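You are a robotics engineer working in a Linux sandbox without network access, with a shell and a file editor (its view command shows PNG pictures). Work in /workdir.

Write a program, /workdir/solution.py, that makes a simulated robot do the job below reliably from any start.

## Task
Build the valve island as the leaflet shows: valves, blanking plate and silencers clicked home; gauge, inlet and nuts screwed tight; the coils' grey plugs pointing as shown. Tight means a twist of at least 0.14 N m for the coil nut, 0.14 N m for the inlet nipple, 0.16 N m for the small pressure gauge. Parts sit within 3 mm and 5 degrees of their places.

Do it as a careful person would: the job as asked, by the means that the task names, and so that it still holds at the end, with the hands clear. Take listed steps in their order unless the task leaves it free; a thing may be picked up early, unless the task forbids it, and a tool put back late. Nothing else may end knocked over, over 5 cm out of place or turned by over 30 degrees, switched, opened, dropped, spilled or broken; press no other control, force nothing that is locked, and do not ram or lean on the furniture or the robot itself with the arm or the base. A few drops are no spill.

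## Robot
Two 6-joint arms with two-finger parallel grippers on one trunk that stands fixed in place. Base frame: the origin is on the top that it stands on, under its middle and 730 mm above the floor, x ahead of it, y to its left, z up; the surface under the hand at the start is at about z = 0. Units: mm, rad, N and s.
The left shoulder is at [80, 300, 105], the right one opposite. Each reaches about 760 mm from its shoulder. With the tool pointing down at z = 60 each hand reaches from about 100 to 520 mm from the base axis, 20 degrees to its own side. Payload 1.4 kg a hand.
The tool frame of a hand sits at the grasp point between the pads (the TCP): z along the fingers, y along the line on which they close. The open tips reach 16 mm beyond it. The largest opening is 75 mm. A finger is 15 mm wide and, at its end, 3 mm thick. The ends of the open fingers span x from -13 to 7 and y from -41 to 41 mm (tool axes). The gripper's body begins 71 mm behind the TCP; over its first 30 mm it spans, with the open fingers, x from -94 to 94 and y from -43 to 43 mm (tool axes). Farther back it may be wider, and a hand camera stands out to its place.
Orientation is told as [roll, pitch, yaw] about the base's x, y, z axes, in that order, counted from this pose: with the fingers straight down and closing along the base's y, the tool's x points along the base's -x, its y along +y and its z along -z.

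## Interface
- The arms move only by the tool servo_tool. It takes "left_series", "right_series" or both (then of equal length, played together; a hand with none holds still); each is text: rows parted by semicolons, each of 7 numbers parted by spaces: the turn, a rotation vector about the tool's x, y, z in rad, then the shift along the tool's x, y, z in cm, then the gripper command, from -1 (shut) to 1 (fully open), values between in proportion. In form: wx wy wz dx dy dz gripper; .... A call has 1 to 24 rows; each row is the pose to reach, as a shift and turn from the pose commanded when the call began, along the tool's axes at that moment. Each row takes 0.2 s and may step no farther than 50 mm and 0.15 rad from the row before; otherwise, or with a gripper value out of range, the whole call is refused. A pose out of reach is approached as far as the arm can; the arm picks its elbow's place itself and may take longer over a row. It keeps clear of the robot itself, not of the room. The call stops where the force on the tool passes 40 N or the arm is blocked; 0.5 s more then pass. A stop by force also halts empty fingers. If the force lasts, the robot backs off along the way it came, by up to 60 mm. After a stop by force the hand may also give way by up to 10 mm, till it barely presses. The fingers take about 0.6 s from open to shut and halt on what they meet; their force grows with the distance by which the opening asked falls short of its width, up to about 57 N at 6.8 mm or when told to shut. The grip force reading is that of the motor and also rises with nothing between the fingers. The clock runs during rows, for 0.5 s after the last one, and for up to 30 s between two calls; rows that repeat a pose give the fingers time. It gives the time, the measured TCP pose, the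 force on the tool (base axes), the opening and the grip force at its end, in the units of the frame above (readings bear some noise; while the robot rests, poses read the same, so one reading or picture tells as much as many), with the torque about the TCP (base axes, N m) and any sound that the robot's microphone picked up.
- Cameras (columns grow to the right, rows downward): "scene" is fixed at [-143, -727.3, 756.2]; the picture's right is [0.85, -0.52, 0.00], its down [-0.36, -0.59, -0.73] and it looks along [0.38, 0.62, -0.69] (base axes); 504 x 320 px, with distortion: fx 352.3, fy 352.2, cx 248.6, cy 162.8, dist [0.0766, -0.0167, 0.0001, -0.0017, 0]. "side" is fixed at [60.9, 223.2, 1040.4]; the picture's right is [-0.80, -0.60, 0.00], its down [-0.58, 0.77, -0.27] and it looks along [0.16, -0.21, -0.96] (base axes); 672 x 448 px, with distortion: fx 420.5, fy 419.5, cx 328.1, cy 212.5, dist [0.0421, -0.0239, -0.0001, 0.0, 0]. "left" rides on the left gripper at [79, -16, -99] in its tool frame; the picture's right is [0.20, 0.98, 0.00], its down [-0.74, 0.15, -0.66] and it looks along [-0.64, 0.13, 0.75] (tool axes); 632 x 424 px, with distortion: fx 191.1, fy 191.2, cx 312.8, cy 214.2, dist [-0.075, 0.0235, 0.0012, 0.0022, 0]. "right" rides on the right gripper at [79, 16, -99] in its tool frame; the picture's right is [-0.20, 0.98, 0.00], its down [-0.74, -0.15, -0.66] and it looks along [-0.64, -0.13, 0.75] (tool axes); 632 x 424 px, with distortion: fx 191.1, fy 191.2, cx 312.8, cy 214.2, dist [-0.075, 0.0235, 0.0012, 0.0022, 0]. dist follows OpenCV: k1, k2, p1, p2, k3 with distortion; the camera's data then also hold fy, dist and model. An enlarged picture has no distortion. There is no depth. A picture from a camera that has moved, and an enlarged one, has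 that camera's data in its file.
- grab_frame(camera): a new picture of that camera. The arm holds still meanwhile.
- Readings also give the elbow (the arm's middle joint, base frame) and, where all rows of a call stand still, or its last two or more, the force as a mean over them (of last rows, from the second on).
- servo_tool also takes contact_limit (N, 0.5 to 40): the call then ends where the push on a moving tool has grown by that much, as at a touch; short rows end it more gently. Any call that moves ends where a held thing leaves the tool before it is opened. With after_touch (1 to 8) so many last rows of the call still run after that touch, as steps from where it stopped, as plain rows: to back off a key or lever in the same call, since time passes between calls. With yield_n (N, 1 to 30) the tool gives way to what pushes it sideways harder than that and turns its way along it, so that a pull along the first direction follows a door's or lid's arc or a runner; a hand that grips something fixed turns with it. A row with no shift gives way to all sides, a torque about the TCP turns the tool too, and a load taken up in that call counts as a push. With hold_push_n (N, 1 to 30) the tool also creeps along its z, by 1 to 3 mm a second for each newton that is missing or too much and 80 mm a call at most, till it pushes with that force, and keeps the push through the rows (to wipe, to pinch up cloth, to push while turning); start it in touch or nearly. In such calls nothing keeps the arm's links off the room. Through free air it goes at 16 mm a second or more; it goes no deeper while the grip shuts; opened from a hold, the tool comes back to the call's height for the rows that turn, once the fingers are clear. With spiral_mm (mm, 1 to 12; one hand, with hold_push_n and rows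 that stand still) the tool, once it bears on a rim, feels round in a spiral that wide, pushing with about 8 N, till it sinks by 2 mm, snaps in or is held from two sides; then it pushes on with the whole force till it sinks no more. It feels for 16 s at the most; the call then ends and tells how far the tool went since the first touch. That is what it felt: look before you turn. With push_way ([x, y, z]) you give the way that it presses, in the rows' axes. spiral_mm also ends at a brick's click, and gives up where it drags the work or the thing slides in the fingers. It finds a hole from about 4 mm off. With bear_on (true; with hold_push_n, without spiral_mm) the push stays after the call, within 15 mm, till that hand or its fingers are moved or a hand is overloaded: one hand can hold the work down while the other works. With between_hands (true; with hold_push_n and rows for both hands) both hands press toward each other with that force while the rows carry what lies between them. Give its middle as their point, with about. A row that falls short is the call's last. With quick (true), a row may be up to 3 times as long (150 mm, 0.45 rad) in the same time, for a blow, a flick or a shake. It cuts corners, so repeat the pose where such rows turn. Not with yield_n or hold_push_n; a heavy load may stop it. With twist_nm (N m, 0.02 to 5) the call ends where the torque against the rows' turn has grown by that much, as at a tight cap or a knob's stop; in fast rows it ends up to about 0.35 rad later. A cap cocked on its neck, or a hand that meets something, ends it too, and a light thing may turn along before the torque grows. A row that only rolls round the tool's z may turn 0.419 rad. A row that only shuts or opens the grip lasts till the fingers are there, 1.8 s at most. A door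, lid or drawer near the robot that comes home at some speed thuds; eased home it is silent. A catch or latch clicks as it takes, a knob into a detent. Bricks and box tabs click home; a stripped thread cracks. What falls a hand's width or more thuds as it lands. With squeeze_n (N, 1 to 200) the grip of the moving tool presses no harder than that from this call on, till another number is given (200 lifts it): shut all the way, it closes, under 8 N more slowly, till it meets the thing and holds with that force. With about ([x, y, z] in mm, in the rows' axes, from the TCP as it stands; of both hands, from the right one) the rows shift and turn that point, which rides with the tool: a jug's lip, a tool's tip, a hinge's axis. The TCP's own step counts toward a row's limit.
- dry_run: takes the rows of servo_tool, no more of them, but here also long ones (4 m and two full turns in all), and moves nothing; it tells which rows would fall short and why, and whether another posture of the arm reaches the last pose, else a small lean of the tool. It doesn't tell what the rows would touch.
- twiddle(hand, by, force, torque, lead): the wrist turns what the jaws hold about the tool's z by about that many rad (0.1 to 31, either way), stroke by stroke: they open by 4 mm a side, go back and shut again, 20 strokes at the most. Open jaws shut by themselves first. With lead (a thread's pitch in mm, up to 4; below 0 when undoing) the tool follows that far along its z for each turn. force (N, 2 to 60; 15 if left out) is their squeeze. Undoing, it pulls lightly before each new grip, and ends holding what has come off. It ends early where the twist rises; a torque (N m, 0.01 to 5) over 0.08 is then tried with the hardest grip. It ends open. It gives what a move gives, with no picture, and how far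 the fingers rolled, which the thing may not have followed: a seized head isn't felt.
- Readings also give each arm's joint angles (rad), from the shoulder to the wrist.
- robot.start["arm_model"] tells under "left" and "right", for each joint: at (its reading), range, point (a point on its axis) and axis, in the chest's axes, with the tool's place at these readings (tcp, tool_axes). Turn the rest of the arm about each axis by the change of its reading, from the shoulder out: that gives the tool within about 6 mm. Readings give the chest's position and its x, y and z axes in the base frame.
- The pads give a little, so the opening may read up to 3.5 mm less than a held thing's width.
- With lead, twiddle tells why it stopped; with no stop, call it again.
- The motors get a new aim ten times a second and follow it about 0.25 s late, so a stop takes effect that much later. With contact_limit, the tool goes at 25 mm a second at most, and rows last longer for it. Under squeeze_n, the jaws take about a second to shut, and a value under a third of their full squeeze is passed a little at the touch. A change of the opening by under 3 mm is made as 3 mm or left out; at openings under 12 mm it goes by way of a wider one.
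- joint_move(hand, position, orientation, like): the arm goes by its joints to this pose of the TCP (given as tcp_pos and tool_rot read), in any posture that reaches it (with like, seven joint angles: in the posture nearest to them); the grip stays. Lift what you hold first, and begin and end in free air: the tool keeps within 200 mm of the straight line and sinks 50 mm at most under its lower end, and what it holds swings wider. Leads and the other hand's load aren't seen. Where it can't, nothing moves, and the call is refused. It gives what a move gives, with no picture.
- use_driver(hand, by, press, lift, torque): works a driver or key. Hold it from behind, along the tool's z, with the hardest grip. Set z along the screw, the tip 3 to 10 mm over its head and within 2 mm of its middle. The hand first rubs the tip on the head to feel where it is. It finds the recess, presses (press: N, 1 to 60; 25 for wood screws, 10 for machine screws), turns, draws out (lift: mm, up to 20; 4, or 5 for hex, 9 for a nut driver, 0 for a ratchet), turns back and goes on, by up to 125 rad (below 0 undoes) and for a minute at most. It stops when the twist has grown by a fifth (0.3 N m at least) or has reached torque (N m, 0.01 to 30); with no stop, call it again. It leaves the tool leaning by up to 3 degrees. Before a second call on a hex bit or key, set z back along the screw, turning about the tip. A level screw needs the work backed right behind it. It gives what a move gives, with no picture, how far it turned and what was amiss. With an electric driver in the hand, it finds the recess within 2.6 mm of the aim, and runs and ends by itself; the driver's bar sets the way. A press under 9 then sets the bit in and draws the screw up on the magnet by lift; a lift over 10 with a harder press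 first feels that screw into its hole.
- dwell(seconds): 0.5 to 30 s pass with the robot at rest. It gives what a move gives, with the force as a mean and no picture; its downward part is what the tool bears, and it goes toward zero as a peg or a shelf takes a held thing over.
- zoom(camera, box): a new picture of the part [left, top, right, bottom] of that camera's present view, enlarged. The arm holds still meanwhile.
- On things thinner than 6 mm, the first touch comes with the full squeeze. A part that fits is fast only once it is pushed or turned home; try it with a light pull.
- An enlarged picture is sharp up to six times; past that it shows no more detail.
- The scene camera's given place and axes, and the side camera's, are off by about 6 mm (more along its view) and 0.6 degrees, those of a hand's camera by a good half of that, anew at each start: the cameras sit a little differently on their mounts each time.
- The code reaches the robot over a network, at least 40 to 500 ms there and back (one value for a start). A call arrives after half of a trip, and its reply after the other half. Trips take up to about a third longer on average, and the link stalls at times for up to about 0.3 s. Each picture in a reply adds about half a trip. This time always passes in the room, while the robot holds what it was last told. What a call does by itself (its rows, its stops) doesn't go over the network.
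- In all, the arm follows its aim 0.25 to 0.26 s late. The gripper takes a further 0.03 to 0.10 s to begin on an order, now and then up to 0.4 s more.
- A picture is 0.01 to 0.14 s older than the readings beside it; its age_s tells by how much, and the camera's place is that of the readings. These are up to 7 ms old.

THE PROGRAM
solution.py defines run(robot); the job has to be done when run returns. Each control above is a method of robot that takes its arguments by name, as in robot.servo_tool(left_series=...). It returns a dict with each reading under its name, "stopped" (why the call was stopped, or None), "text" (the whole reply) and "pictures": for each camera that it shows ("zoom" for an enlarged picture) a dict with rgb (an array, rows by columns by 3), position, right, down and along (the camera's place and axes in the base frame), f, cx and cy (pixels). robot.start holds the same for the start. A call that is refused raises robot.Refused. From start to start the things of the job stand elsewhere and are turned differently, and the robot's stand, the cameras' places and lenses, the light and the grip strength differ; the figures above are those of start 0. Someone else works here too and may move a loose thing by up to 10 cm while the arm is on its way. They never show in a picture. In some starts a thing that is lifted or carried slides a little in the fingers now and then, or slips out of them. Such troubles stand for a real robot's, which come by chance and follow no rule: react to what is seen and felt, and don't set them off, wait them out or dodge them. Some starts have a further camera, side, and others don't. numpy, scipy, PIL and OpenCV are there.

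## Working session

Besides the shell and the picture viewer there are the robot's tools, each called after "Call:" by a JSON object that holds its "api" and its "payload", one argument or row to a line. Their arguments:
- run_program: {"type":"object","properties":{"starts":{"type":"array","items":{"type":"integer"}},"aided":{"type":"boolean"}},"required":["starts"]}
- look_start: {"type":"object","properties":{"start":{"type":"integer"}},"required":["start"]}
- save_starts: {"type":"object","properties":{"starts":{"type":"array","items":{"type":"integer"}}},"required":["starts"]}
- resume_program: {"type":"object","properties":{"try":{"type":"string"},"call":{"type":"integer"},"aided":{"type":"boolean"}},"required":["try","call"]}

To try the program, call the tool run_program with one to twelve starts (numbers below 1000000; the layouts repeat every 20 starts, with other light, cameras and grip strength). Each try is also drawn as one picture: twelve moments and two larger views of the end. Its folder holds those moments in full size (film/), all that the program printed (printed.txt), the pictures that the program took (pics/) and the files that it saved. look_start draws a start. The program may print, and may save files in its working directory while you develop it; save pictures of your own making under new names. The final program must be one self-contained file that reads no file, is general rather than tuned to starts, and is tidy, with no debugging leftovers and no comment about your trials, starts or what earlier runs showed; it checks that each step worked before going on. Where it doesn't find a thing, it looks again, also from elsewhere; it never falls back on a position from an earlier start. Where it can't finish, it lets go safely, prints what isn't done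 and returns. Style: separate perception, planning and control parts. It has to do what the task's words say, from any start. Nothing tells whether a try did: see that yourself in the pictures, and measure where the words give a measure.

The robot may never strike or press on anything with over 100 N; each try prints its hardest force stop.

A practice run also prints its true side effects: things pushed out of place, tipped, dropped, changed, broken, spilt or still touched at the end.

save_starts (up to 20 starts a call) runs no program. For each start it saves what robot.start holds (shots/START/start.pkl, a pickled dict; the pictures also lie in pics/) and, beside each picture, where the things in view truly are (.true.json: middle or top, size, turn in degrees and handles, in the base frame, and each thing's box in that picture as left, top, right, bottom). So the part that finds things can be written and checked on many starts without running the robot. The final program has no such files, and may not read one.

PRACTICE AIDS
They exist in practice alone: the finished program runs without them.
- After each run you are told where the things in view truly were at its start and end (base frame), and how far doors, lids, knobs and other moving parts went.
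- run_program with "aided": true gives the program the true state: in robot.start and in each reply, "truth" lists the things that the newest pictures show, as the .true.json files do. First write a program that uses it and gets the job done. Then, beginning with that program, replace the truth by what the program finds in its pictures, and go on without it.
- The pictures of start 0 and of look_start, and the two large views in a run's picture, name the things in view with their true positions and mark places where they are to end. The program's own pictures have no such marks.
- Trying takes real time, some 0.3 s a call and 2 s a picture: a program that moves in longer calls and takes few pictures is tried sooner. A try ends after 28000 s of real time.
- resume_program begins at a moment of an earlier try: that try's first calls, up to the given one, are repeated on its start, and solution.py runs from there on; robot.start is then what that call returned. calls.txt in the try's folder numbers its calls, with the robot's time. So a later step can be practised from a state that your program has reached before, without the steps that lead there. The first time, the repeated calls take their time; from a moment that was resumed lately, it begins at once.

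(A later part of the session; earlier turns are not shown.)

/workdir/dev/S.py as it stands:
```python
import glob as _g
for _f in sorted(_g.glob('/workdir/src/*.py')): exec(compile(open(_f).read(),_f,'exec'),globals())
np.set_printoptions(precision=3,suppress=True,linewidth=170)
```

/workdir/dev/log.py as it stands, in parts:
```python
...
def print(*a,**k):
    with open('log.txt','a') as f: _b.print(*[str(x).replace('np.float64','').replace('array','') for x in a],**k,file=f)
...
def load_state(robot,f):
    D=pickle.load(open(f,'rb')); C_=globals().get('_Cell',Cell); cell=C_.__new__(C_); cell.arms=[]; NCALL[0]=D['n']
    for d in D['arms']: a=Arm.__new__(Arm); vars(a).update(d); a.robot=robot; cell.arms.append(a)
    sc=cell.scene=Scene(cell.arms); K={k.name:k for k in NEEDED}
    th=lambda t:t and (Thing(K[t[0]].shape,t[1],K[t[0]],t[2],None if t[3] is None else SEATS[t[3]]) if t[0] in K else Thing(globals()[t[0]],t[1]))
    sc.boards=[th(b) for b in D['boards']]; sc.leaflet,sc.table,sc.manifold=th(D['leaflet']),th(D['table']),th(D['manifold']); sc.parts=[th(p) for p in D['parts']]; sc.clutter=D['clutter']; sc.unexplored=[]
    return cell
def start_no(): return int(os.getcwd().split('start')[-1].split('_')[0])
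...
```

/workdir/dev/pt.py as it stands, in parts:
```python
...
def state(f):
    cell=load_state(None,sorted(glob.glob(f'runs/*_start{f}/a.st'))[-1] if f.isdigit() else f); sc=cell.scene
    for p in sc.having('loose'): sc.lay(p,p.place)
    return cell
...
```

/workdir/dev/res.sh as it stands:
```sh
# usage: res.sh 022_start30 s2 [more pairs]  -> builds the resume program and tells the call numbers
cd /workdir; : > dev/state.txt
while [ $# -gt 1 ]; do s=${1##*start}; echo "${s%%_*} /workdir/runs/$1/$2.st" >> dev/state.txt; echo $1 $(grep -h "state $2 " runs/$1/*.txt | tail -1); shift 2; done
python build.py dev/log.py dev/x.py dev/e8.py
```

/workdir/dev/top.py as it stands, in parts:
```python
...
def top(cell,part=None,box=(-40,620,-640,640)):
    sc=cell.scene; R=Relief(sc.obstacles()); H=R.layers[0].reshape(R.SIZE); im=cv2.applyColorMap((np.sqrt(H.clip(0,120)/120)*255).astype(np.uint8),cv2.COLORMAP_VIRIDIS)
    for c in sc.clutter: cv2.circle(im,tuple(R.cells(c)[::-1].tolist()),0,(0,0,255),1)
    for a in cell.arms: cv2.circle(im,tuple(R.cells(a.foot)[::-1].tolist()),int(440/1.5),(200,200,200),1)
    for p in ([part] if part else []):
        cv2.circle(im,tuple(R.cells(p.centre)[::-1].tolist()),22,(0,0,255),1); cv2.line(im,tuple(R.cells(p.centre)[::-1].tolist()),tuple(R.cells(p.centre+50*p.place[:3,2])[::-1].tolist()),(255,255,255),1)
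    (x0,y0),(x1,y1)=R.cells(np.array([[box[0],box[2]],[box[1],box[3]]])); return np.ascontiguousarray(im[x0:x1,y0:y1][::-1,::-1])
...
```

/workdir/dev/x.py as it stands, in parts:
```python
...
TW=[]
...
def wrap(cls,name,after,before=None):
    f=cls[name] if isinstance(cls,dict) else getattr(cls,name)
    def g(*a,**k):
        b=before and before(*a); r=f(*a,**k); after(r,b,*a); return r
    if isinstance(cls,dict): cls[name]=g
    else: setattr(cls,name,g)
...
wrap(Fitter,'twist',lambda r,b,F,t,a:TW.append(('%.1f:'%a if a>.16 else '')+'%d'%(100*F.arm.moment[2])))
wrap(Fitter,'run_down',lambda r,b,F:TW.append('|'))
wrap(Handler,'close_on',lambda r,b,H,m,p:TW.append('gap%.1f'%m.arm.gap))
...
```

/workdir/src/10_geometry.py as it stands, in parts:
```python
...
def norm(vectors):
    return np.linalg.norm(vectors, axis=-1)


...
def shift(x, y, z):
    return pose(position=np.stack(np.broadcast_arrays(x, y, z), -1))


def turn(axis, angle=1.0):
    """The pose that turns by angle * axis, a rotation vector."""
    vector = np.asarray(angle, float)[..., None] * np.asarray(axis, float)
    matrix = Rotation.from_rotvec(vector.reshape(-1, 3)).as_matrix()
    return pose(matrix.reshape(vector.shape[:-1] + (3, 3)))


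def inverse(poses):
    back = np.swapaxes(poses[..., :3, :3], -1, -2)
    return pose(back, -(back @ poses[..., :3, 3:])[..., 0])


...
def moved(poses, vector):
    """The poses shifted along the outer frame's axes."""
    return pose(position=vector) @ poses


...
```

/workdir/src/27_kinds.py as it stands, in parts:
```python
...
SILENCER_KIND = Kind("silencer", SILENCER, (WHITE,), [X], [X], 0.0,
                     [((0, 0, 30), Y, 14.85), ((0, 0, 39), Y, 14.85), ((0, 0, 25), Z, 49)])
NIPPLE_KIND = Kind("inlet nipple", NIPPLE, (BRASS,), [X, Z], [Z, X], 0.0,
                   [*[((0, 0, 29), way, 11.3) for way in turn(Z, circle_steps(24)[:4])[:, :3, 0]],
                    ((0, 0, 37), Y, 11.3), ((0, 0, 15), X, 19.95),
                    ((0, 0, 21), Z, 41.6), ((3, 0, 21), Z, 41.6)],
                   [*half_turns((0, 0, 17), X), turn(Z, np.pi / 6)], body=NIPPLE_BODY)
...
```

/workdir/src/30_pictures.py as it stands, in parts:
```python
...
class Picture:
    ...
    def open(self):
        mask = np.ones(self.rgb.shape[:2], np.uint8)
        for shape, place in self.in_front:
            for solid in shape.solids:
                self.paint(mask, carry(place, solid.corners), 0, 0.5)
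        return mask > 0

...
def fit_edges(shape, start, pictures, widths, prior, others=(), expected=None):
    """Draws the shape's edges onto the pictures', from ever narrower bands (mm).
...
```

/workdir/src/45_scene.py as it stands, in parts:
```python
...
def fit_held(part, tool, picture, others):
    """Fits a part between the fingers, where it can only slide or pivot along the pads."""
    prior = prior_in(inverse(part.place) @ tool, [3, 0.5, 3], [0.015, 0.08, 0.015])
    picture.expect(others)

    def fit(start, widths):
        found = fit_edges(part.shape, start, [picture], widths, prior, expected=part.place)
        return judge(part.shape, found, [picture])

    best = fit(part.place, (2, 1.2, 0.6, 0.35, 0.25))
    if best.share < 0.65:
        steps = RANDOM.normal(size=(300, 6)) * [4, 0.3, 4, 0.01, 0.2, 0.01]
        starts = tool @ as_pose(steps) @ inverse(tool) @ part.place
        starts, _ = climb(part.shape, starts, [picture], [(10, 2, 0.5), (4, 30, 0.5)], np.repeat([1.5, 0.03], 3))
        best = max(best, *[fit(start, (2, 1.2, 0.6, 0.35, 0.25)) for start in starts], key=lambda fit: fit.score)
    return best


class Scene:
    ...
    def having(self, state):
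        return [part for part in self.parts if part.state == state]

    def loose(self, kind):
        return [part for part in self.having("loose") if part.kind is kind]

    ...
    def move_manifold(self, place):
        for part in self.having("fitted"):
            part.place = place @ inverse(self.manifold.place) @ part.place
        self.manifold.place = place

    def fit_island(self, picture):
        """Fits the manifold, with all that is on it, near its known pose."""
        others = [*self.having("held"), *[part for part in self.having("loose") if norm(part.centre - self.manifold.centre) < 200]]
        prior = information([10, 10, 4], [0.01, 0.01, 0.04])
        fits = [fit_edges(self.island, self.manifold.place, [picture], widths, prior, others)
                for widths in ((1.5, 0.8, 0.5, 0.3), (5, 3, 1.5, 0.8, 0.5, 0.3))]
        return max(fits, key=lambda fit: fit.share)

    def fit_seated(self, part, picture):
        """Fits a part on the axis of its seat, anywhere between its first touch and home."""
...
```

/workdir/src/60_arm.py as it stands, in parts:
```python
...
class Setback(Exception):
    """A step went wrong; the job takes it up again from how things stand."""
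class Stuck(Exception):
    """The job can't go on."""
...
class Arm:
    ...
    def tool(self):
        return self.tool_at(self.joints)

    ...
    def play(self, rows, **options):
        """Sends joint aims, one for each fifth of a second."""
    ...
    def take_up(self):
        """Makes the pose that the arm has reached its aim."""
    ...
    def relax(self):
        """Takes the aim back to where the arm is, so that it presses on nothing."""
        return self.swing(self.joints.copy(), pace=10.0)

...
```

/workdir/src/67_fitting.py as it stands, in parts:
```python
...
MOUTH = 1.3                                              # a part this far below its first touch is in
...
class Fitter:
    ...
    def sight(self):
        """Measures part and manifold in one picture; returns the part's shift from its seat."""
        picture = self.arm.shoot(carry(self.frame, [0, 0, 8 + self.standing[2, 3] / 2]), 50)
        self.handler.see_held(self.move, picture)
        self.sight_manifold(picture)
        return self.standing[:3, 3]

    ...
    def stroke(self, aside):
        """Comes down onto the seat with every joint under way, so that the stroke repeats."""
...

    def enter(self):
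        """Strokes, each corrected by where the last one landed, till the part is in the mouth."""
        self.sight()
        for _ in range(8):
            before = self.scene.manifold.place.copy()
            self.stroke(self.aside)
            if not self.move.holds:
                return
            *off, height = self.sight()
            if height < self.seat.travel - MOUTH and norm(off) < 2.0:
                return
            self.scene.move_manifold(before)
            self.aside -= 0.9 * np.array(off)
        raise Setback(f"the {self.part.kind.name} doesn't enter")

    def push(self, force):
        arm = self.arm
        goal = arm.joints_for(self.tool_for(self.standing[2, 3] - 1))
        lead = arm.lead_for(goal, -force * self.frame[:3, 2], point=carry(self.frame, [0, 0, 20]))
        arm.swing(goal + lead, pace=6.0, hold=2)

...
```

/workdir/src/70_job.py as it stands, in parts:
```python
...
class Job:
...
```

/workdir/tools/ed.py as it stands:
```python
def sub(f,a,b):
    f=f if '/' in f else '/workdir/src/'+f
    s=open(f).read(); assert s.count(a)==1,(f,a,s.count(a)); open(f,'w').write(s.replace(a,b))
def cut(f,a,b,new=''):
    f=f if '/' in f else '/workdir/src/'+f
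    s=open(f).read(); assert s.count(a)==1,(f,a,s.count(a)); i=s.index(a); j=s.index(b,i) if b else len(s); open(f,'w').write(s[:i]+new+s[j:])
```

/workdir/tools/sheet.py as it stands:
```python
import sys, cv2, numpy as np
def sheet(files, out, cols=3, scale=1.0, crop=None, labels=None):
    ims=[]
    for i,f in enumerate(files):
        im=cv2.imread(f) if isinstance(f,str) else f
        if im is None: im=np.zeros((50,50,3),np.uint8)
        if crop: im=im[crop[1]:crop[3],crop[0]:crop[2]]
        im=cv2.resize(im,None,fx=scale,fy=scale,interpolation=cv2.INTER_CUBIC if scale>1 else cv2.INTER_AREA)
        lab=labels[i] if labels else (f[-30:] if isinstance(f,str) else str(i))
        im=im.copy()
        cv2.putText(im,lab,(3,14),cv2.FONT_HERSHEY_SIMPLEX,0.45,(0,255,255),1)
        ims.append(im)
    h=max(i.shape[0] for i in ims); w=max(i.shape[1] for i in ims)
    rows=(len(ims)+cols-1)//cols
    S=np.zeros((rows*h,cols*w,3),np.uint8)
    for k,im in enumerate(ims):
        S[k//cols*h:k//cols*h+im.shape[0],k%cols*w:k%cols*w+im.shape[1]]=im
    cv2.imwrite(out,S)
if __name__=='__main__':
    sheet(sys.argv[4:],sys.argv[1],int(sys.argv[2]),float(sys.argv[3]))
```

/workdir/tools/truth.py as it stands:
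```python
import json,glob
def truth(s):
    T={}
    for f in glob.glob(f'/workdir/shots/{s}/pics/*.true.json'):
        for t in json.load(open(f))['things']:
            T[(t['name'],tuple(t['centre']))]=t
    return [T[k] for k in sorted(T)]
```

```bash
cd /workdir && cat > /tmp/e.py <<'EOF'
from ed import *
cut('src/67_fitting.py','    def enter(self):','    def push(self, force):','''    def feel_round(self):
        arm = self.arm
        arm.relax()
        arm.play([arm.aim] * 2, hold_push_n=6, spiral_mm=3, push_way=[float(part) for part in -arm.tool[2, :3]])
        arm.take_up()

    def enter(self):
        """Strokes, each corrected by where the last one landed, till the part is in the mouth."""
        def inside():
            return height < self.seat.travel - MOUTH and norm(off) < 2.0

        self.sight()
        for strokes in range(8):
            before = self.scene.manifold.place.copy()
            self.stroke(self.aside)
            if not self.move.holds:
                return
            *off, height = self.sight()
            if inside():
                return
            self.aside -= np.array(off) * min(0.9, (3 if strokes else 6) / norm(off))
            if norm(off) < 3 and strokes:
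                self.feel_round()
                *off, height = self.sight()
                if inside():
                    return
            self.scene.move_manifold(before)
        raise Setback(f"the {self.part.kind.name} doesn't enter")

''')
sub('src/45_scene.py','''        return max(fits, key=lambda fit: fit.share)

    def fit_seated''','''        if max(fit.share for fit in fits) < 0.5:
            fits += [fit_edges(self.island, moved(self.manifold.place, 6 * way), [picture],
                               (4, 2, 1, 0.5, 0.3), prior, others) for way in (X, Y, Z, -X, -Y, -Z)]
        return max(fits, key=lambda fit: fit.share)

    def fit_seated''')
EOF
PYTHONPATH=tools python /tmp/e.py && cat >> dev/x.py <<'EOF'
EOF
python - <<'EOF'
import re
s=open('/workdir/dev/x.py').read()
s=s.replace("wrap(Fitter,'run_down'","wrap(Fitter,'feel_round',lambda r,b,F:TW.append('FEEL'))\nwrap(Fitter,'run_down'")
open('/workdir/dev/x.py','w').write(s)
EOF
cat runs/025_start55/log.txt | cut -c1-330; ls runs/025_start55/*.st runs/025_start37/*.st
```

```text
   FALSE coil nut [ 268.37 -185.64   22.3 ]
   found 14 err [ 0.02  0.27 -0.35] [1.96 1.95 1.87]
slid l [290.  45.] -9 -> [245.  -5.] -28 got [255. -10.] -26
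[152 t223] gauge r stage [141. 145.   3.] c8 w40 [ 8. 50.] [ 286. -421.   20.]
gauge: the gauge is not where it was
    refit 0.03 -1.00 d7.1
  searched [167] [[ 286. -421.   20.]] missing []
[167 t243] gauge r stage [285. 101.   3.] c9 w40 [21. 28.] [ 239. -472.   20.]
    refit 0.94 0.87 d1.0 gap38.3
[184 t261] gauge l SEAT c3 w40 [47.  0.] [270. 110.  19.]
gauge: the gauge lies otherwise than thought
    refit 0.93 0.83 d7.4
[188 t265] gauge l SEAT c3 w40 [47.  0.] [275. 105.  19.]
    refit 0.94 0.81 d1.8 gap38.3 (-0.0 -0.1 14.9) (-0.7 -0.1 4.3) 1.6:3 1.9:2 1.9:4 2.0:6 2.0:5 2.0:4 2.0:9 1.9:5 1.9:6 1.9:5 1.9:7 1.9:4 1.9:10 1.9:28 | 92 seated 0.96 0.50 z0.5 yaw0.2
[276 t370] inlet nipple r stage [165. -81.  10.] c16 w42 [37.  8.] [ 422. -269.   21.]
    refit 0.83 0.94 d3.5 gap40.9
[292 t393] inlet nipple r stage [150. -90.  -0.] c10 w11 [45. 45.] [150. -90.  10.]
inlet nipple: the inlet nipple lies otherwise than thought
    refit 0.83 0.76 d11.5
[295 t403] inlet nipple r stage [ 478. -410.   10.] c16 w42 [31.  0.] [146. -84.  11.]
inlet nipple: the inlet nipple is not where it was
    refit 0.74 0.80 d4.0 gap40.9
  searched [385] [[ 464. -409.   31.]] missing []
[385 t478] inlet nipple r stage [165. -81.  10.] c17 w42 [37.  8.] [ 99. -56.   9.]
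    refit 0.76 0.74 d4.6 gap40.9
[402 t504] inlet nipple r stage [150. -90.  -0.] c11 w11 [45. 45.] [150. -90.  10.]
inlet nipple: the inlet nipple lies otherwise than thought
    refit 0.83 0.68 d10.8
[405 t514] inlet nipple r stage [165. -81.  10.] c16 w42 [38.  8.] [147. -86.  12.]
    refit 0.78 0.87 d2.2 gap40.9
[420 t532] inlet nipple r stage [150. -90.  -0.] c10 w11 [45. 45.] [150. -90.  10.]
inlet nipple: the inlet nipple lies otherwise than thought
    refit 0.65 0.83 d10.2
[423 t542] inlet nipple r stage [150. -90.  -0.] c11 w20 [46. 38.] [148. -85.  11.]
    refit 0.84 0.77 d3.0 gap21.5
  GO FAILED the right arm was stopped: stopped in row 17 (right hand): the held thing left the tool; the commanded pose is now the measured one right [ 1.87 -0.86  2.58  0.58  0.71 -0.99] [ 1.92 -0.39  2.72  0.6   0.65 -1.81] by hover
inlet nipple: the right arm was stopped: stopped in row 17 (right hand): the held thing left the tool; the commanded pose is now the measured one
  searched [447] [[160. -86. 143.]] missing []
  searched [457] [[304. -98.  13.]] missing []
  searched [467] [[305. -97.  13.]] missing []
  searched [477] [[305. -98.  13.]] missing []
Not done: the inlet nipple can't be fitted. Still to be fitted: inlet nipple, silencer, silencer, blue valve, red valve, blanking plate, green valve, coil, coil, coil, coil nut, coil nut, coil nut.
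END 478 t 1063 cpu 506 mb 454
runs/025_start37/a.st
runs/025_start37/b151.st
runs/025_start37/b479.st
runs/025_start37/b489.st
runs/025_start37/b499.st
runs/025_start37/b509.st
runs/025_start37/b519.st
runs/025_start37/m165.st
runs/025_start37/m169.st
runs/025_start37/m184.st
runs/025_start37/m188.st
runs/025_start37/m203.st
runs/025_start37/m318.st
runs/025_start37/m321.st
runs/025_start37/m336.st
runs/025_start37/m339.st
runs/025_start37/m354.st
runs/025_start37/s0.st
runs/025_start37/s1.st
runs/025_start37/s2.st
runs/025_start55/a.st
runs/025_start55/b152.st
runs/025_start55/b457.st
runs/025_start55/b467.st
runs/025_start55/b477.st
runs/025_start55/go432.st
runs/025_start55/m167.st
runs/025_start55/m184.st
runs/025_start55/m188.st
runs/025_start55/m292.st
runs/025_start55/m295.st
runs/025_start55/m385.st
runs/025_start55/m402.st
runs/025_start55/m405.st
runs/025_start55/m420.st
runs/025_start55/m423.st
runs/025_start55/m447.st
runs/025_start55/s0.st
```

```bash
cd /workdir && cat runs/025_start37/log.txt | cut -c1-330; cat dev/top.py; cat dev/D.py | head -30
```

```text
   found 14 err [-0.36 -0.36  0.06] [1.75 1.84 5.62]
slid r [287. -60.] -42 -> [215. -20.] -42 got [223. -25.] -41
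[151 t213] gauge r SEAT c2 w40 [0. 0.] [ 362. -328.   33.]
gauge: the gauge is not where it was
    refit 0.14 -0.96 d7.0
  searched [165] [[ 362. -328.   33.]] missing []
[165 t228] gauge r stage [382. -11.  20.] c13 w40 [52. 37.] [ 303. -289.   20.]
gauge: the gauge lies otherwise than thought
    refit 0.83 0.70 d2.5
[169 t238] gauge r stage [382. -11.  20.] c13 w40 [52. 38.] [ 303. -287.   27.]
    refit 0.84 0.74 d7.4 gap38.7
[184 t258] gauge l stage [379. 355.  12.] c7 w40 [30. 13.] [370.  10.  20.]
gauge: the gauge lies otherwise than thought
    refit 0.96 0.52 d7.9
[188 t266] gauge l stage [379. 355.  12.] c7 w40 [30. 13.] [377.  14.  20.]
    refit 0.96 0.53 d2.8 gap38.5
[203 t281] gauge l SEAT c3 w40 [47.  0.] [370. 370.  28.]
    refit 0.96 0.84 d2.9 gap38.5 (0.3 3.4 17.8) (-1.0 -0.3 4.4) 1.4:3 1.6:3 1.6:6 1.6:5 1.6:6 1.6:5 1.6:8 1.6:6 1.6:2 1.6:1 1.7:4 1.7:7 1.7:6 1.6:7 1.7:3 1.7:30 | 74 seated 0.97 0.62 z0.5 yaw-0.7
[301 t396] inlet nipple r stage [ 428. -190.   10.] c16 w42 [30.  0.] [ 367. -255.   18.]
    refit 0.77 0.92 d2.0 gap40.9
[318 t419] inlet nipple r stage [150. -90.  -0.] c10 w11 [45. 45.] [ 410. -190.   10.]
inlet nipple: the inlet nipple lies otherwise than thought
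    refit 0.84 0.71 d10.4
[321 t429] inlet nipple r stage [ 428. -190.   10.] c16 w42 [30.  0.] [ 409. -195.    9.]
    refit 0.81 0.76 d4.0 gap40.9
[336 t448] inlet nipple r stage [150. -90.  -0.] c10 w11 [45. 45.] [ 410. -190.   10.]
inlet nipple: the inlet nipple lies otherwise than thought
    refit 0.85 0.46 d11.7
[339 t457] inlet nipple r stage [150. -90.  -0.] c11 w11 [53. 38.] [ 411. -183.   12.]
    refit 0.86 0.54 d1.6 gap10.3
[354 t470] inlet nipple r SEAT c3 w11 [0. 0.] [150. -90.  17.]
    refit 0.84 0.77 d2.4 gap10.7 (-0.2 0.3 22.2) (-0.1 0.3 5.2) 2.6:2 2.6:1 2.6:0 2.6:-1 2.6:4 2.6:4 2.6:4 2.6:2 2.6:6 2.6:14 | -3 47 seated 0.84 0.63 z0.2 yaw0.7
[424 t568] silencer r SEAT c5 w15 [45. 45.] [ 449. -516.    7.]
silencer: the manifold is not where it was
    refit 0.82 0.81 d2.1 gap13.3 (3.8 -0.4 27.7) (0.0 -0.1 3.8) p8 (-0.0 -0.1 3.9) <439 heard: snap> p15 seated 0.79 0.00 z3.2 yaw1.7 seated 0.75 -0.02 z2.9 yaw1.2 gap13.3 p8 (0.3 -0.2 2.5) p15 (0.3 -0.2 2.6) p21 (0.3 -0.1 2.6) p26 (0.3 -0.1 2.7) p31 (0.3 -0.1 2.7) <461 stops so far: 1> p34 ISLAND 0.28 <463 stops so far: 1> <464
  searched [479] [[ 441. -365.   16.]] missing []
  searched [489] [[ 440. -364.   23.]] missing []
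  searched [499] [[ 441. -364.   16.]] missing []
  searched [509] [[ 440. -364.   23.]] missing []
  searched [519] [[ 440. -365.   23.]] missing []
Not done: the silencer can't be fitted. Still to be fitted: silencer, blue valve, red valve, blanking plate, green valve, coil, coil, coil, coil nut, coil nut, coil nut.
    <470 stops so far: 1> <472 stops so far: 1> <474 stops so far: 1> <476 stops so far: 1> <478 stops so far: 1> <480 stops so far: 1> <482 stops so far: 1> <484 stops so far: 1> <486 stops so far: 1> <488 stops so far: 1> <490 stops so far: 1> <492 stops so far: 1> <494 stops so far: 1> <496 stops so far: 1> <498 stops so far:
END 520 t 1063 cpu 422 mb 455
import sys; sys.path[:0]=['dev']
from pt import *
def top(cell,part=None,box=(-40,620,-640,640)):
    sc=cell.scene; R=Relief(sc.obstacles()); H=R.layers[0].reshape(R.SIZE); im=cv2.applyColorMap((np.sqrt(H.clip(0,120)/120)*255).astype(np.uint8),cv2.COLORMAP_VIRIDIS)
    for c in sc.clutter: cv2.circle(im,tuple(R.cells(c)[::-1].tolist()),0,(0,0,255),1)
    for a in cell.arms: cv2.circle(im,tuple(R.cells(a.foot)[::-1].tolist()),int(440/1.5),(200,200,200),1)
    for p in ([part] if part else []):
        cv2.circle(im,tuple(R.cells(p.centre)[::-1].tolist()),22,(0,0,255),1); cv2.line(im,tuple(R.cells(p.centre)[::-1].tolist()),tuple(R.cells(p.centre+50*p.place[:3,2])[::-1].tolist()),(255,255,255),1)
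    (x0,y0),(x1,y1)=R.cells(np.array([[box[0],box[2]],[box[1],box[3]]])); return np.ascontiguousarray(im[x0:x1,y0:y1][::-1,::-1])
if __name__=='__main__':
    ims=[]; L=[]
    for f in sys.argv[1:]:
        cell=load_state(None,f); seat=SEATS[int(f[:-3].split('_')[-1])]; p=[p for p in cell.scene.having('loose') if p.kind is seat.kind][0]
        ims.append(top(cell,p,(60,600,-640,100) if p.centre[1]<0 else (60,600,-100,640))); L.append(f[5:]+' tilt %.0f z %.0f'%(np.degrees(tilt_of(p.place)),p.centre[2]))
    sheet(ims,'/tmp/a.png',3,1.0,labels=L)
"""dev helpers"""
import sys,pickle,glob,time; sys.path[:0]=['/workdir/tools','/workdir/dev']
from S import *
import S as SRC
from sheet import sheet
from truth import truth
FOOT={'left':np.array([60,300,0.]),'right':np.array([60,-300,0.])}
def read_pose(r,h): return pose(Rotation.from_euler('xyz',r[h+'_tool_rot']).as_matrix(),r[h+'_tcp_pos'])@TOOL_DOWN
def cam_of(p):
    u,_,vt=np.linalg.svd(np.array([p['right'],p['down'],p['along']],float).T); return pose(u@vt,p['position'])
def load_old(pat):
    out=[]
    for f in sorted(glob.glob(pat)):
        D=pickle.load(open(f,'rb')); L=D['log']
        for l in L:
            l['run']=f; l['start']=D['start']
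            if l['pic']['rgb'].ndim<3: l['pic']['rgb']=cv2.imdecode(l['pic']['rgb'],1)
        for h in('left','right'):
            ls=[l for l in L if l['hand']==h]
            if not ls: continue
            g=white_balance([D['start']['pictures'][h]['rgb']]+[l['pic']['rgb'] for l in ls[:12]])
            for l in ls:
                l['P']=P=Picture(l['pic'],cam_of(l['pic']),g); l['T']=read_pose(l['r'],h); l['q']=backward(FOOT[h],l['T'])
                gap=l['r'][h+'_finger_gap']; P.in_front=[(Shape(finger_solids(gap),spacing=20),inverse(P.camera)@l['T'])]
        out+=L
    return out
def draw(P,things,k=1,im=None,cols=((255,0,255),(0,255,255),(255,255,0),(0,0,255))):
    if im is None: im=cv2.resize(np.ascontiguousarray(P.rgb[...,::-1]),None,fx=k,fy=k,interpolation=cv2.INTER_CUBIC)
    for n,(sh,place) in enumerate(things):
        C=inverse(P.camera)@place; i=sh.visible_edges(inverse(C)[:3,3]); Q=carry(C,sh.points[i]); Q=Q[Q[:,2]>10]
```

```bash
cd /workdir && cat tools/S.py; cat dev/both.sh; cat > /tmp/t.py <<'EOF'
import sys; sys.path[:0]=['dev']
from top import *
ims=[]
for f,k in (('runs/025_start55/m447.st',NIPPLE_KIND),('runs/025_start37/s2.st',SILENCER_KIND)):
    cell=state(f); p=cell.scene.loose(k)[0]; print(p.place.round(2), cell.scene.manifold.place.round(2))
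    ims.append(top(cell,p,(60,600,-640,100)))
sheet(ims,'/tmp/a.png',2,1.5)
EOF
python /tmp/t.py; bash dev/both.sh dev/pt.py runs/025_start55/m447.st runs/025_start37/s2.st
```

```text
export OMP_NUM_THREADS=1 OPENBLAS_NUM_THREADS=1
(python $1 $2 > /tmp/o1 2>&1 & python $1 $3 > /tmp/o2 2>&1; wait); cat /tmp/o1 /tmp/o2 | sed 's/array//g; s/np.float..//g'
[[   0.01    0.99    0.14  301.1 ]
 [  -0.19   -0.13    0.97 -114.7 ]
 [   0.98   -0.04    0.18    8.02]
 [   0.      0.      0.      1.  ]] [[  0.9    0.43   0.   255.76]
 [ -0.43   0.9    0.    -8.96]
 [  0.     0.     1.     0.  ]
 [  0.     0.     0.     1.  ]]
[[  -0.     -0.91   -0.41  454.21]
 [  -0.      0.41   -0.91 -334.92]
 [   1.      0.     -0.     16.39]
 [   0.      0.      0.      1.  ]] [[  0.75   0.66   0.   222.27]
 [ -0.66   0.75   0.   -26.42]
 [  0.     0.     1.     0.  ]
 [  0.     0.     0.     1.  ]]
runs/025_start55/m447.st nip-r19 nip-r11 nipR3 sil-r10 silL4 sil-r10 silL4 val-l13 val-r8 valL2 val-l8 valL2 plaR3 val-l9 valR2 coiL3 coiL3 coiL3 nutR4 nutR4 nut-r12 nutR4 t47
runs/025_start37/s2.st SEARCH SEARCH SEARCH SEARCH SEARCH STUCK the silencer can't be fitted t347cat: tools/S.py: No such file or directory
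```

View /tmp/a.png

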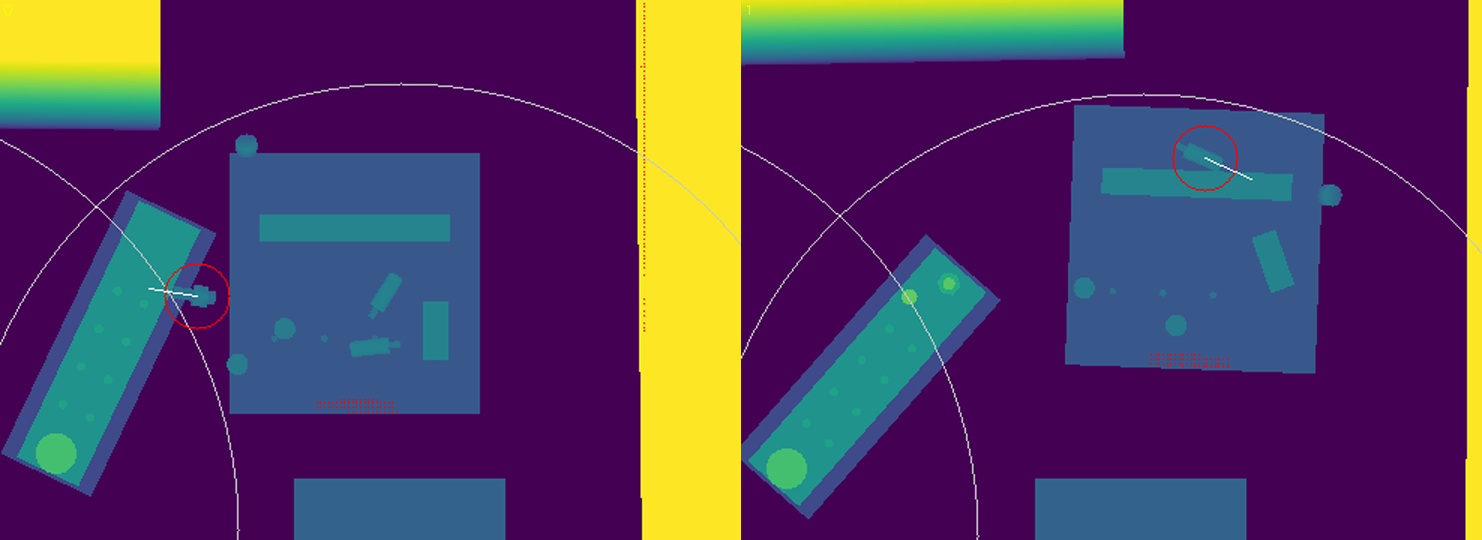

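```bash
cd /workdir && cat > /tmp/e.py <<'EOF'
from ed import *
sub('src/27_kinds.py','''[((0, 0, 30), Y, 14.85), ((0, 0, 39), Y, 14.85), ((0, 0, 25), Z, 49)])''','''[*[((0, 0, z), Y, 14.85) for z in (30, 39, 22, 15, 45)], ((0, 0, 25), Z, 49)])''')
EOF
PYTHONPATH=tools python /tmp/e.py; timeout 500 python dev/pt.py runs/025_start37/s2.st; bash dev/res.sh 025_start38 m460 025_start55 m447 025_start37 s2
```

```text
runs/025_start37/s2.st sil-r12 silL4 val-l10 valL2 val-l8 valL2 plaR3 val-l8 valR2 coiL3 coiL3 coiL3 nutR4 nutR4 nut-r12 nutR4 t37
025_start38 state m460 call 460
025_start55 state m447 call 447
025_start37 state s2 call 469
```

Call:
{"api": "resume_program", "payload": {
  "try": "runs/025_start38",
  "call": 460
}}

```text
start 38: the program ran to its end; ended at 2232 s after 539 calls; force stops 0; side effects: none; picture: runs/026_start38/film.png
truly, at the start (base frame, mm): valve manifold middle [291.0, -67.0, 20.0], turned 177.0 degrees; solenoid coil middle [470.0, 360.0, 16.0], turned 34.0 degrees; solenoid coil middle [405.0, 363.0, 15.0], turned 106.0 degrees; solenoid coil middle [386.0, 160.0, 23.0], turned 100.0 degrees; blue valve middle [293.0, 167.0, 22.0], turned 132.0 degrees; coil nut middle [268.0, -306.0, 15.0], turned -59.0 degrees; red valve middle [281.0, 314.0, 22.0], turned 10.0 degrees; coil nut middle [269.0, -370.0, 15.0], turned 13.0 degrees; green valve middle [332.0, 69.0, 17.0], turned -90.0 degrees; coil nut middle [363.0, -301.0, 15.0], turned 43.0 degrees; blanking plate middle [307.0, -527.0, 16.0], turned 32.0 degrees; silencer middle [382.0, -456.0, 17.0], turned 94.0 degrees; silencer middle [540.0, -317.0, 8.0], turned -48.0 degrees; inlet nipple middle [325.0, -447.0, 19.0], turned 173.0 degrees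; small pressure gauge middle [529.0, -396.0, 20.0], turned -87.0 degrees; valve board middle [365.0, 215.0, 10.0], turned -90.0 degrees
truly, at the end (base frame, mm): valve manifold middle [225.0, 19.0, 20.0], turned 151.0 degrees; solenoid coil middle [243.0, -16.0, 76.0], turned 150.0 degrees; solenoid coil middle [170.0, 25.0, 76.0], turned 149.0 degrees; solenoid coil middle [279.0, -37.0, 76.0], turned 148.0 degrees; blue valve middle [290.0, -18.0, 66.0], turned 151.0 degrees; coil nut middle [247.0, -9.0, 96.0], turned -18.0 degrees; red valve middle [254.0, 3.0, 66.0], turned 151.0 degrees; coil nut middle [284.0, -30.0, 96.0], turned 141.0 degrees; green valve middle [181.0, 44.0, 66.0], turned 151.0 degrees; coil nut middle [174.0, 32.0, 96.0], turned 98.0 degrees; blanking plate middle [217.0, 24.0, 40.0], turned 151.0 degrees; silencer middle [138.0, 44.0, 45.0], turned -18.0 degrees; silencer middle [159.0, 81.0, 45.0], turned 96.0 degrees; inlet nipple middle [117.0, 80.0, 45.0], turned -61.0 degrees; small pressure gauge middle [331.0, -41.0, 42.0], turned -131.0 degrees; black plug middle [255.0, 379.0, 7.0], turned 90.0 degrees
```

```bash
cd /workdir && cat runs/026_start38/log.txt | cut -c1-420
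```

```text
[460 t415] silencer l SEAT c3 w15 [45. 45.] [ 215. -154.   11.]
    refit 0.87 0.64 d1.3 gap13.4 HELD 0.69 d2.6 a4 (1.6 -1.0 20.7) (-1.7 2.4 13.0) (-0.1 -1.0 12.9) FEEL (-0.4 7.8 2.8) HELD 0.77 d3.0 a11 (0.8 -9.2 14.2) (0.4 0.6 13.2) FEEL (-0.0 -0.2 3.4) p8 (-0.0 -0.5 3.1) <497 heard: snap> p15 seated 0.81 0.03 z1.7 yaw1.7
[501 t473] blue valve l stage [ 360. -180.   -0.] c8 w58 [52. 38.] [301. 152.  21.]
    refit 0.79 0.90 d1.9 gap57.6 HELD 0.74 d4.1 a1
[516 t492] blue valve r SEAT c2 w58 [0. 0.] [ 360. -180.   17.]
    refit 0.82 0.99 d5.0 gap57.6 (2.1 2.8 17.2) (0.1 0.1 5.3) p8 (0.0 0.1 5.2) p15 (-1.6 0.3 4.3) <534 heard: snap> p21 seated 0.85 0.95 z-0.0 yaw0.1
[538 t530] red valve l stage [ 230. -130.   -0.] c10 w58 [22. 53.] [263. 316.  21.]
    refit 0.79 0.95 d3.2 gap57.6 HELD 0.81 d4.1 a1
[556 t552] red valve r SEAT c2 w58 [0. 0.] [ 230. -130.   17.]
    refit 0.86 0.93 d2.5 gap57.6 (4.0 -0.7 19.3) (-0.0 0.0 5.0) p8 (-0.1 0.0 5.0) p15 (0.0 -0.0 3.4) <575 heard: snap> p21 seated 0.86 0.75 z-0.1 yaw0.1
[579 t586] blanking plate r SEAT c4 w57 [15.  0.] [ 307. -530.   15.]
    refit 0.97 1.00 d3.4 gap57.3 (4.9 0.5 19.5) (-0.5 0.2 1.4) p8 (-0.7 0.1 1.3) p15 (-0.5 0.1 1.0) <598 heard: snap> p21 seated 0.97 0.96 z0.1 yaw0.3
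[602 t624] green valve r stage [ 160. -140.   -0.] c13 w9 [32. 53.] [343.  79.  19.]
green valve: the green valve lies otherwise than thought
    refit 0.76 0.44 d120.2
[605 t637] green valve r stage [ 235. -148.   12.] c13 w58 [15.  0.] [349.  83.  24.]
green valve: the green valve lies otherwise than thought
    refit 0.76 0.98 d119.4
[608 t650] green valve r stage [ 160. -140.   -0.] c15 w9 [33. 53.] [345.  80.  24.]
    refit 0.75 0.98 d1.8 gap8.0
[623 t666] green valve r SEAT c3 w58 [8. 8.] [ 160. -140.   17.]
    refit 0.85 0.94 d3.9 gap57.6 (-3.0 0.5 17.4) (0.4 -0.1 6.3) p8 (0.3 -0.1 6.1) p15 (0.1 -0.1 3.9) <642 heard: snap> p21 seated 0.85 0.55 z0.3 yaw0.2
[646 t699] coil l SEAT c3 w43 [23. 22.] [388. 159.  23.]
    refit 0.77 0.93 d1.6 gap43.2 (-0.9 -4.1 49.4) (-0.4 0.1 25.8) (0.9 0.2 7.9) (0.3 0.2 0.3) seated 0.74 0.55 z0.1 yaw-0.3
[667 t724] coil l SEAT c4 w23 [14.  8.] [471. 358.  17.]
    refit 0.76 0.89 d2.5 gap23.4 HELD 0.76 d3.5 a4 (-0.1 -1.3 53.6) (-0.8 -0.4 27.3) (-0.5 0.1 9.8) (-0.5 0.3 1.0) seated 0.84 0.95 z0.5 yaw-0.1
[687 t757] coil l stage [315. 150.   8.] c8 w43 [47. 30.] [405. 366.  15.]
    refit 0.79 0.76 d1.6 gap43.5
[704 t777] coil l SEAT c3 w23 [15. 15.] [320. 150.  23.]
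    refit 0.83 0.88 d2.3 gap23.4 (-0.3 -2.5 52.3) (0.8 -2.1 29.6) (0.9 -0.4 28.0) (0.1 -0.6 8.7) (0.0 -0.6 0.8) seated 0.77 0.76 z0.3 yaw-0.2
[728 t810] coil nut r SEAT c4 w20 [0. 0.] [ 269. -373.   15.]
    refit 0.82 0.98 d1.6 gap19.2 (2.3 0.7 21.2) (-0.5 -0.2 3.9) 2.6:-2 2.6:1 2.6:3 2.6:2 2.6:1 2.6:4 2.6:1 2.6:8 2.6:3 2.6:12 2.6:4 2.6:0 2.6:-2 2.6:-2 2.6:1 | 11 13 21 26 24 18 15 10 22 22 23 28 36 seated 0.81 0.67 z0.5 yaw0.5
[844 t1104] coil nut r SEAT c4 w20 [0. 0.] [ 267. -308.   15.]
    refit 0.81 0.99 d1.2 gap19.8 (2.7 -1.1 22.7) (-0.8 -0.3 4.4) 2.6:1 2.6:5 2.6:4 2.6:5 2.6:4 2.6:0 2.6:5 2.6:5 2.6:4 2.6:19 | 18 28 34 seated 0.83 0.47 z0.7 yaw1.0
[914 t1303] coil nut r SEAT c4 w20 [0. 0.] [ 362. -303.   15.]
    refit 0.81 0.98 d1.7 gap19.5 (5.2 -0.4 19.5) (0.1 0.1 3.8) 2.6:-2 2.6:3 2.6:7 2.6:5 2.6:1 2.6:4 2.6:-1 2.6:-1 2.6:-1 2.6:16 | 10 18 18 30 25 27 16 13 15 25 24 28 41 seated 0.86 0.80 z0.3 yaw-4.8
The valve island is built.
END 999 t 1481 cpu 82 mb 403
```

```bash
cd /workdir && ls runs/026_start38/s | head -14; cd runs/026_start38/s; python ../../../tools/sheet.py /tmp/a.png 3 0.75 $(ls | sed -n '3,8p;11p;12p;13p')
```

```text
0463_refit.jpg
0469_held.jpg
0469_sight.jpg
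0472_sight.jpg
0476_sight.jpg
0481_sight.jpg
0485_held.jpg
0485_sight.jpg
0489_sight.jpg
0494_sight.jpg
0496_sight.jpg
0501_seated.jpg
0501_sight.jpg
0504_refit.jpg
```

View /tmp/a.png

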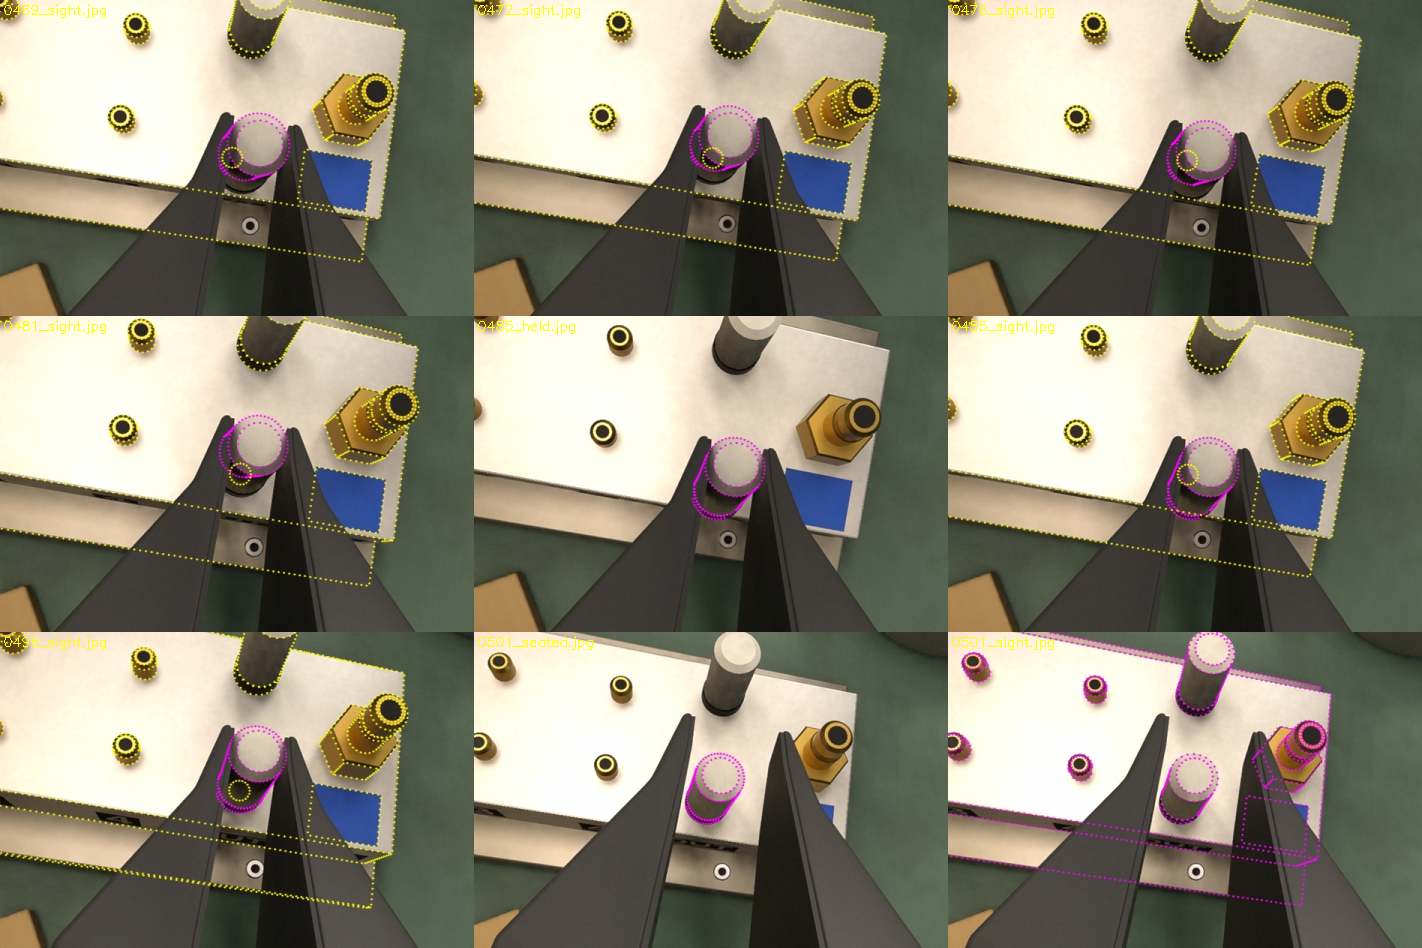

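```bash
cd /workdir && cat > /tmp/e.py <<'EOF'
from ed import *
sub('src/45_scene.py','''    best = fit(part.place, (2, 1.2, 0.6, 0.35, 0.25))
''','''    pivots = tool @ shift(0, 0, 8) @ turn(Y, 0.09 * np.arange(-3, 4)) @ shift(0, 0, -8) @ inverse(tool)
    best = max(map(fit, pivots @ part.place), key=lambda fit: fit.score)
''')
sub('src/45_scene.py','''    def fit(start, widths):
        found = fit_edges(part.shape, start, [picture], widths, prior, expected=part.place)''','''    def fit(start):
        found = fit_edges(part.shape, start, [picture], (2, 1.2, 0.6, 0.35, 0.25), prior, expected=part.place)''')
sub('src/45_scene.py','''*[fit(start, (2, 1.2, 0.6, 0.35, 0.25)) for start in starts], key''','''*map(fit, starts), key''')
sub('src/67_fitting.py','''            return height < self.seat.travel - MOUTH and norm(off) < 2.0
''','''            depth = self.seat.travel - MOUTH - height
            return depth > 0 and norm(off) < 2 + depth
''')
EOF
PYTHONPATH=tools python /tmp/e.py; cat > dev/e8.py <<'EOF'
_Cell=Cell
def Cell(robot):
    f=dict(l.split() for l in open('/workdir/dev/state.txt'))[str(start_no())]; cell=load_state(robot,f); cell.explore=lambda:0
    if cell.scene.having('fitted') or '/b' in f[-9:]: Job.berth_manifold=(lambda f,n=[0]:lambda J:(n.append(1),len(n)>2 and f(J)))(Job.berth_manifold)
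    def fill(J,seat,f=Job.fill,n=[]):
        n.append(1)
        if len(n)>NSEATS: raise Stuck('enough')
        f(J,seat)
    Job.fill=fill
    return cell
EOF
sed -i 's#^python build.py.*#echo "NSEATS=${N:-14}" > dev/n.py; python build.py dev/log.py dev/x.py dev/n.py dev/e8.py#' dev/res.sh; N=1 bash dev/res.sh 025_start38 m460; sed -n 1,301p src/30_pictures.py | sed -n 150,301p
```

```text
025_start38 state m460 call 460
                  if solid.material not in (WOOD, STEEL)]
        for corners, material in sorted(pieces, key=lambda piece: -norm(piece[0].mean(0))):
            self.paint(self.behind, corners, material, 1.5)

    def evidence(self, local, materials):
        """For points in the camera's frame: from -1 to 1 for their material; and if seen."""
        pixels = self.pixels(local)
        column, row = np.moveaxis(np.rint(pixels.clip(0, self.size - 1)).astype(np.int32), -1, 0)
        seen = self.holds(pixels) & self.open[row, column] & (local[..., 2] > 20)
        return seen * COLOURS.odds(self.codes[row, column], materials, self.behind[row, column]), seen

    def edges_across(self, pixels, normals, reach):
        """Along each normal: where the picture has edges, and how clear they are (0 to 1)."""
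        step = max(0.7, reach / 14)
        offsets = np.arange(-int(reach / step) - 2, int(reach / step) + 3) * step
        line = pixels[:, None] + offsets[:, None] * normals[:, None]
        aside = 1.5 * normals[:, None, ::-1] * [-1, 1]
        profile = sum(cv2.remap(self.smooth, (line + k * aside).astype(np.float32), None,
                                cv2.INTER_LINEAR, borderMode=cv2.BORDER_REPLICATE)
                      for k in (-1, 0, 1)) / 3
        slope = (profile[:, 2:] - profile[:, :-2]) / (2 * min(step, 1.5))
        level = cv2.blur(profile, (5, 1))[:, 2:-2] + 25
        before, here, after = (norm(part / level)
                               for part in (slope[:, :-2], slope[:, 1:-1], slope[:, 2:]))
        peak = (here > before) & (here >= after)
        lean = (before - after) / np.minimum(before - 2 * here + after, -1e-9)
        return offsets[2:-2] + 0.5 * step * lean * peak, peak * here ** 2 / (here ** 2 + 0.04 ** 2)


def colour_support(shape, places, picture, distance):
    """For each pose: the area (mm^2 at that distance) with the right colours, and all that is seen."""
    points, materials, areas = shape.looks
    local = inverse(picture.camera) @ places
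    eyes = inverse(local)[:, :3, 3] - shape.centre
    sight = (eyes @ shape.SIGHTS.T).argmax(1)
    odds, seen = picture.evidence(carry(local, points[sight]), materials[sight])
    area = areas[sight] * (distance / norm(eyes)) ** 2
    return odds.mean(1) * area, (seen & (materials[sight] != STEEL)).mean(1) * area


class EdgeMatch:
    """The edges of a shape at a pose beside those of a picture, linear in a change of pose."""

    def __init__(self, shape, place, picture, width, others):
        local = inverse(picture.camera) @ place
        shown = shape.visible_edges(inverse(local)[:3, 3])
        points = carry(local, shape.points[shown])
        seen = (points[:, 2] > 20) & picture.holds(picture.pixels(points), 2)
        nearby = [(other, inverse(picture.camera) @ at) for other, at in others]
        for other, at in picture.in_front + nearby:
            back = inverse(at)
            seen[seen] = ~other.hides(carry(back, points[seen]), back[:3, 3], 0.7)
        self.shown, points = shown[seen], points[seen]
        self.length = 0.0
        if len(points) < 4:
            return
        pixels, scale = picture.pixels(points), picture.focal / points[:, 2]
        ahead = points + 0.01 * shape.tangents[self.shown] @ local[:3, :3].T
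        along = (picture.pixels(ahead) - pixels) / 0.01
        normals = unit(along)[:, ::-1] * [-1, 1]
        self.weights = shape.lengths[self.shown] * np.clip(norm(along) / scale, 0, 1)
        self.length = self.weights.sum()
        self.width = max(1.0, width * np.median(scale))
        self.offsets, self.clarity = picture.edges_across(pixels, normals, 2.5 * self.width)
        slant = -(normals * points[:, :2]).sum(1) / points[:, 2]
        self.pull = np.c_[normals, slant] * scale[:, None] @ local[:3, :3]
        self.rates = np.c_[self.pull, np.cross(shape.points[self.shown], self.pull)]

    def after(self, step):
        """Each point's distance from its best edge, and the match with it."""
        errors = self.offsets - (self.rates @ step)[:, None]
        match = self.clarity * np.exp(-0.5 * (errors / self.width) ** 2)
        best = np.arange(len(match)), match.argmax(1)
        return errors[best], match[best]

    def equations(self, step):
        errors, match = self.after(step)
        weighted = self.rates.T * (match * self.weights / (4 * self.width ** 2))
        return weighted @ self.rates, weighted @ errors, match @ self.weights


@dataclass
class Fit:
    place: np.ndarray
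    matched: float = 0.0                     # mm of the model's edges that the pictures show
    length: float = 0.0                      # mm that they should show
    information: np.ndarray = None
    slack: list = field(default_factory=list)
    colour: float = 0.0                      # from -1 to 1: how well the colours agree
    score: float = 0.0                       # all evidence for it, in mm^2

    @property
    def share(self):
        return self.matched / max(self.length, 1e-6)


def information(shift_spread, turn_spread):
    spread = np.r_[np.broadcast_to(shift_spread, 3), np.broadcast_to(turn_spread, 3)]
    return np.diag(1.0 / spread ** 2)


def fit_edges(shape, start, pictures, widths, prior, others=(), expected=None):
    """Draws the shape's edges onto the pictures', from ever narrower bands (mm).

    Of several pictures each may be a little off by itself, as the joints have play."""
    expected = start if expected is None else expected
    play = information(0.8, 0.004) if len(pictures) > 1 else information(1e-3, 1e-5)
    fit = Fit(start, information=prior, slack=[np.zeros(6) for _ in pictures])
    for width in widths:
        matches = [(EdgeMatch(shape, fit.place @ as_pose(slack), picture, width, others), slack)
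                   for picture, slack in zip(pictures, fit.slack)]
        matches = [(match, slack, slack.copy()) for match, slack in matches if match.length]
        step, departure = np.zeros(6), between(expected, fit.place)
        for _ in range(5):
            fit.information, push, fit.matched = prior.copy(), -prior @ (departure + step), 0.0
            terms = []
            for match, slack, first in matches:
                stiffness, pull, matched = match.equations(step + slack - first)
                give, own = np.linalg.inv(stiffness + play), pull - play @ slack
                fit.information += stiffness - stiffness @ give @ stiffness
                push += pull - stiffness @ give @ own
                fit.matched += matched
                terms.append((slack, give, own, stiffness))
            change = np.linalg.solve(fit.information, push)
            step += change
            for slack, give, own, stiffness in terms:
                slack += give @ (own - stiffness @ change)
        fit.place, fit.length = fit.place @ as_pose(step), sum(m[0].length for m in matches)
    return fit


def climb(shape, seeds, pictures, rounds, spread, penalty=None):
    """Improves the poses by random steps, for their colours, and keeps the best unlike ones.

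    Each round: poses kept, steps tried from each, their size in units of the spread (base axes)."""
    distances = [np.median(norm(carry(seeds, [shape.centre])[:, 0] - picture.camera[:3, 3]))
                 for picture in pictures]
    for kept, tries, size in rounds:
        steps = RANDOM.normal(size=(len(seeds), tries, 6)) * spread * size
        steps[:, 0] = 0
        steps[:, 1:tries // 2, 3:] = 0
        centres = pose(position=carry(seeds, [shape.centre]))
        trials = (centres @ as_pose(steps) @ inverse(centres) @ seeds[:, None]).reshape(-1, 4, 4)
        scores = np.mean([colour_support(shape, trials, picture, distance)[0]
                          for picture, distance in zip(pictures, distances)], 0)
        scores = (scores - penalty(trials) if penalty else scores).reshape(-1, tries)
        seeds = trials[np.arange(len(seeds)) * tries + scores.argmax(1)]
        order = np.argsort(-scores.max(1))
        seeds, scores = seeds[order], scores.max(1)[order]
        chosen = shape.unlike(seeds, 2.5 * spread[0] * size + 1, kept)
        seeds, scores = seeds[chosen], scores[chosen]
    return seeds, scores
```

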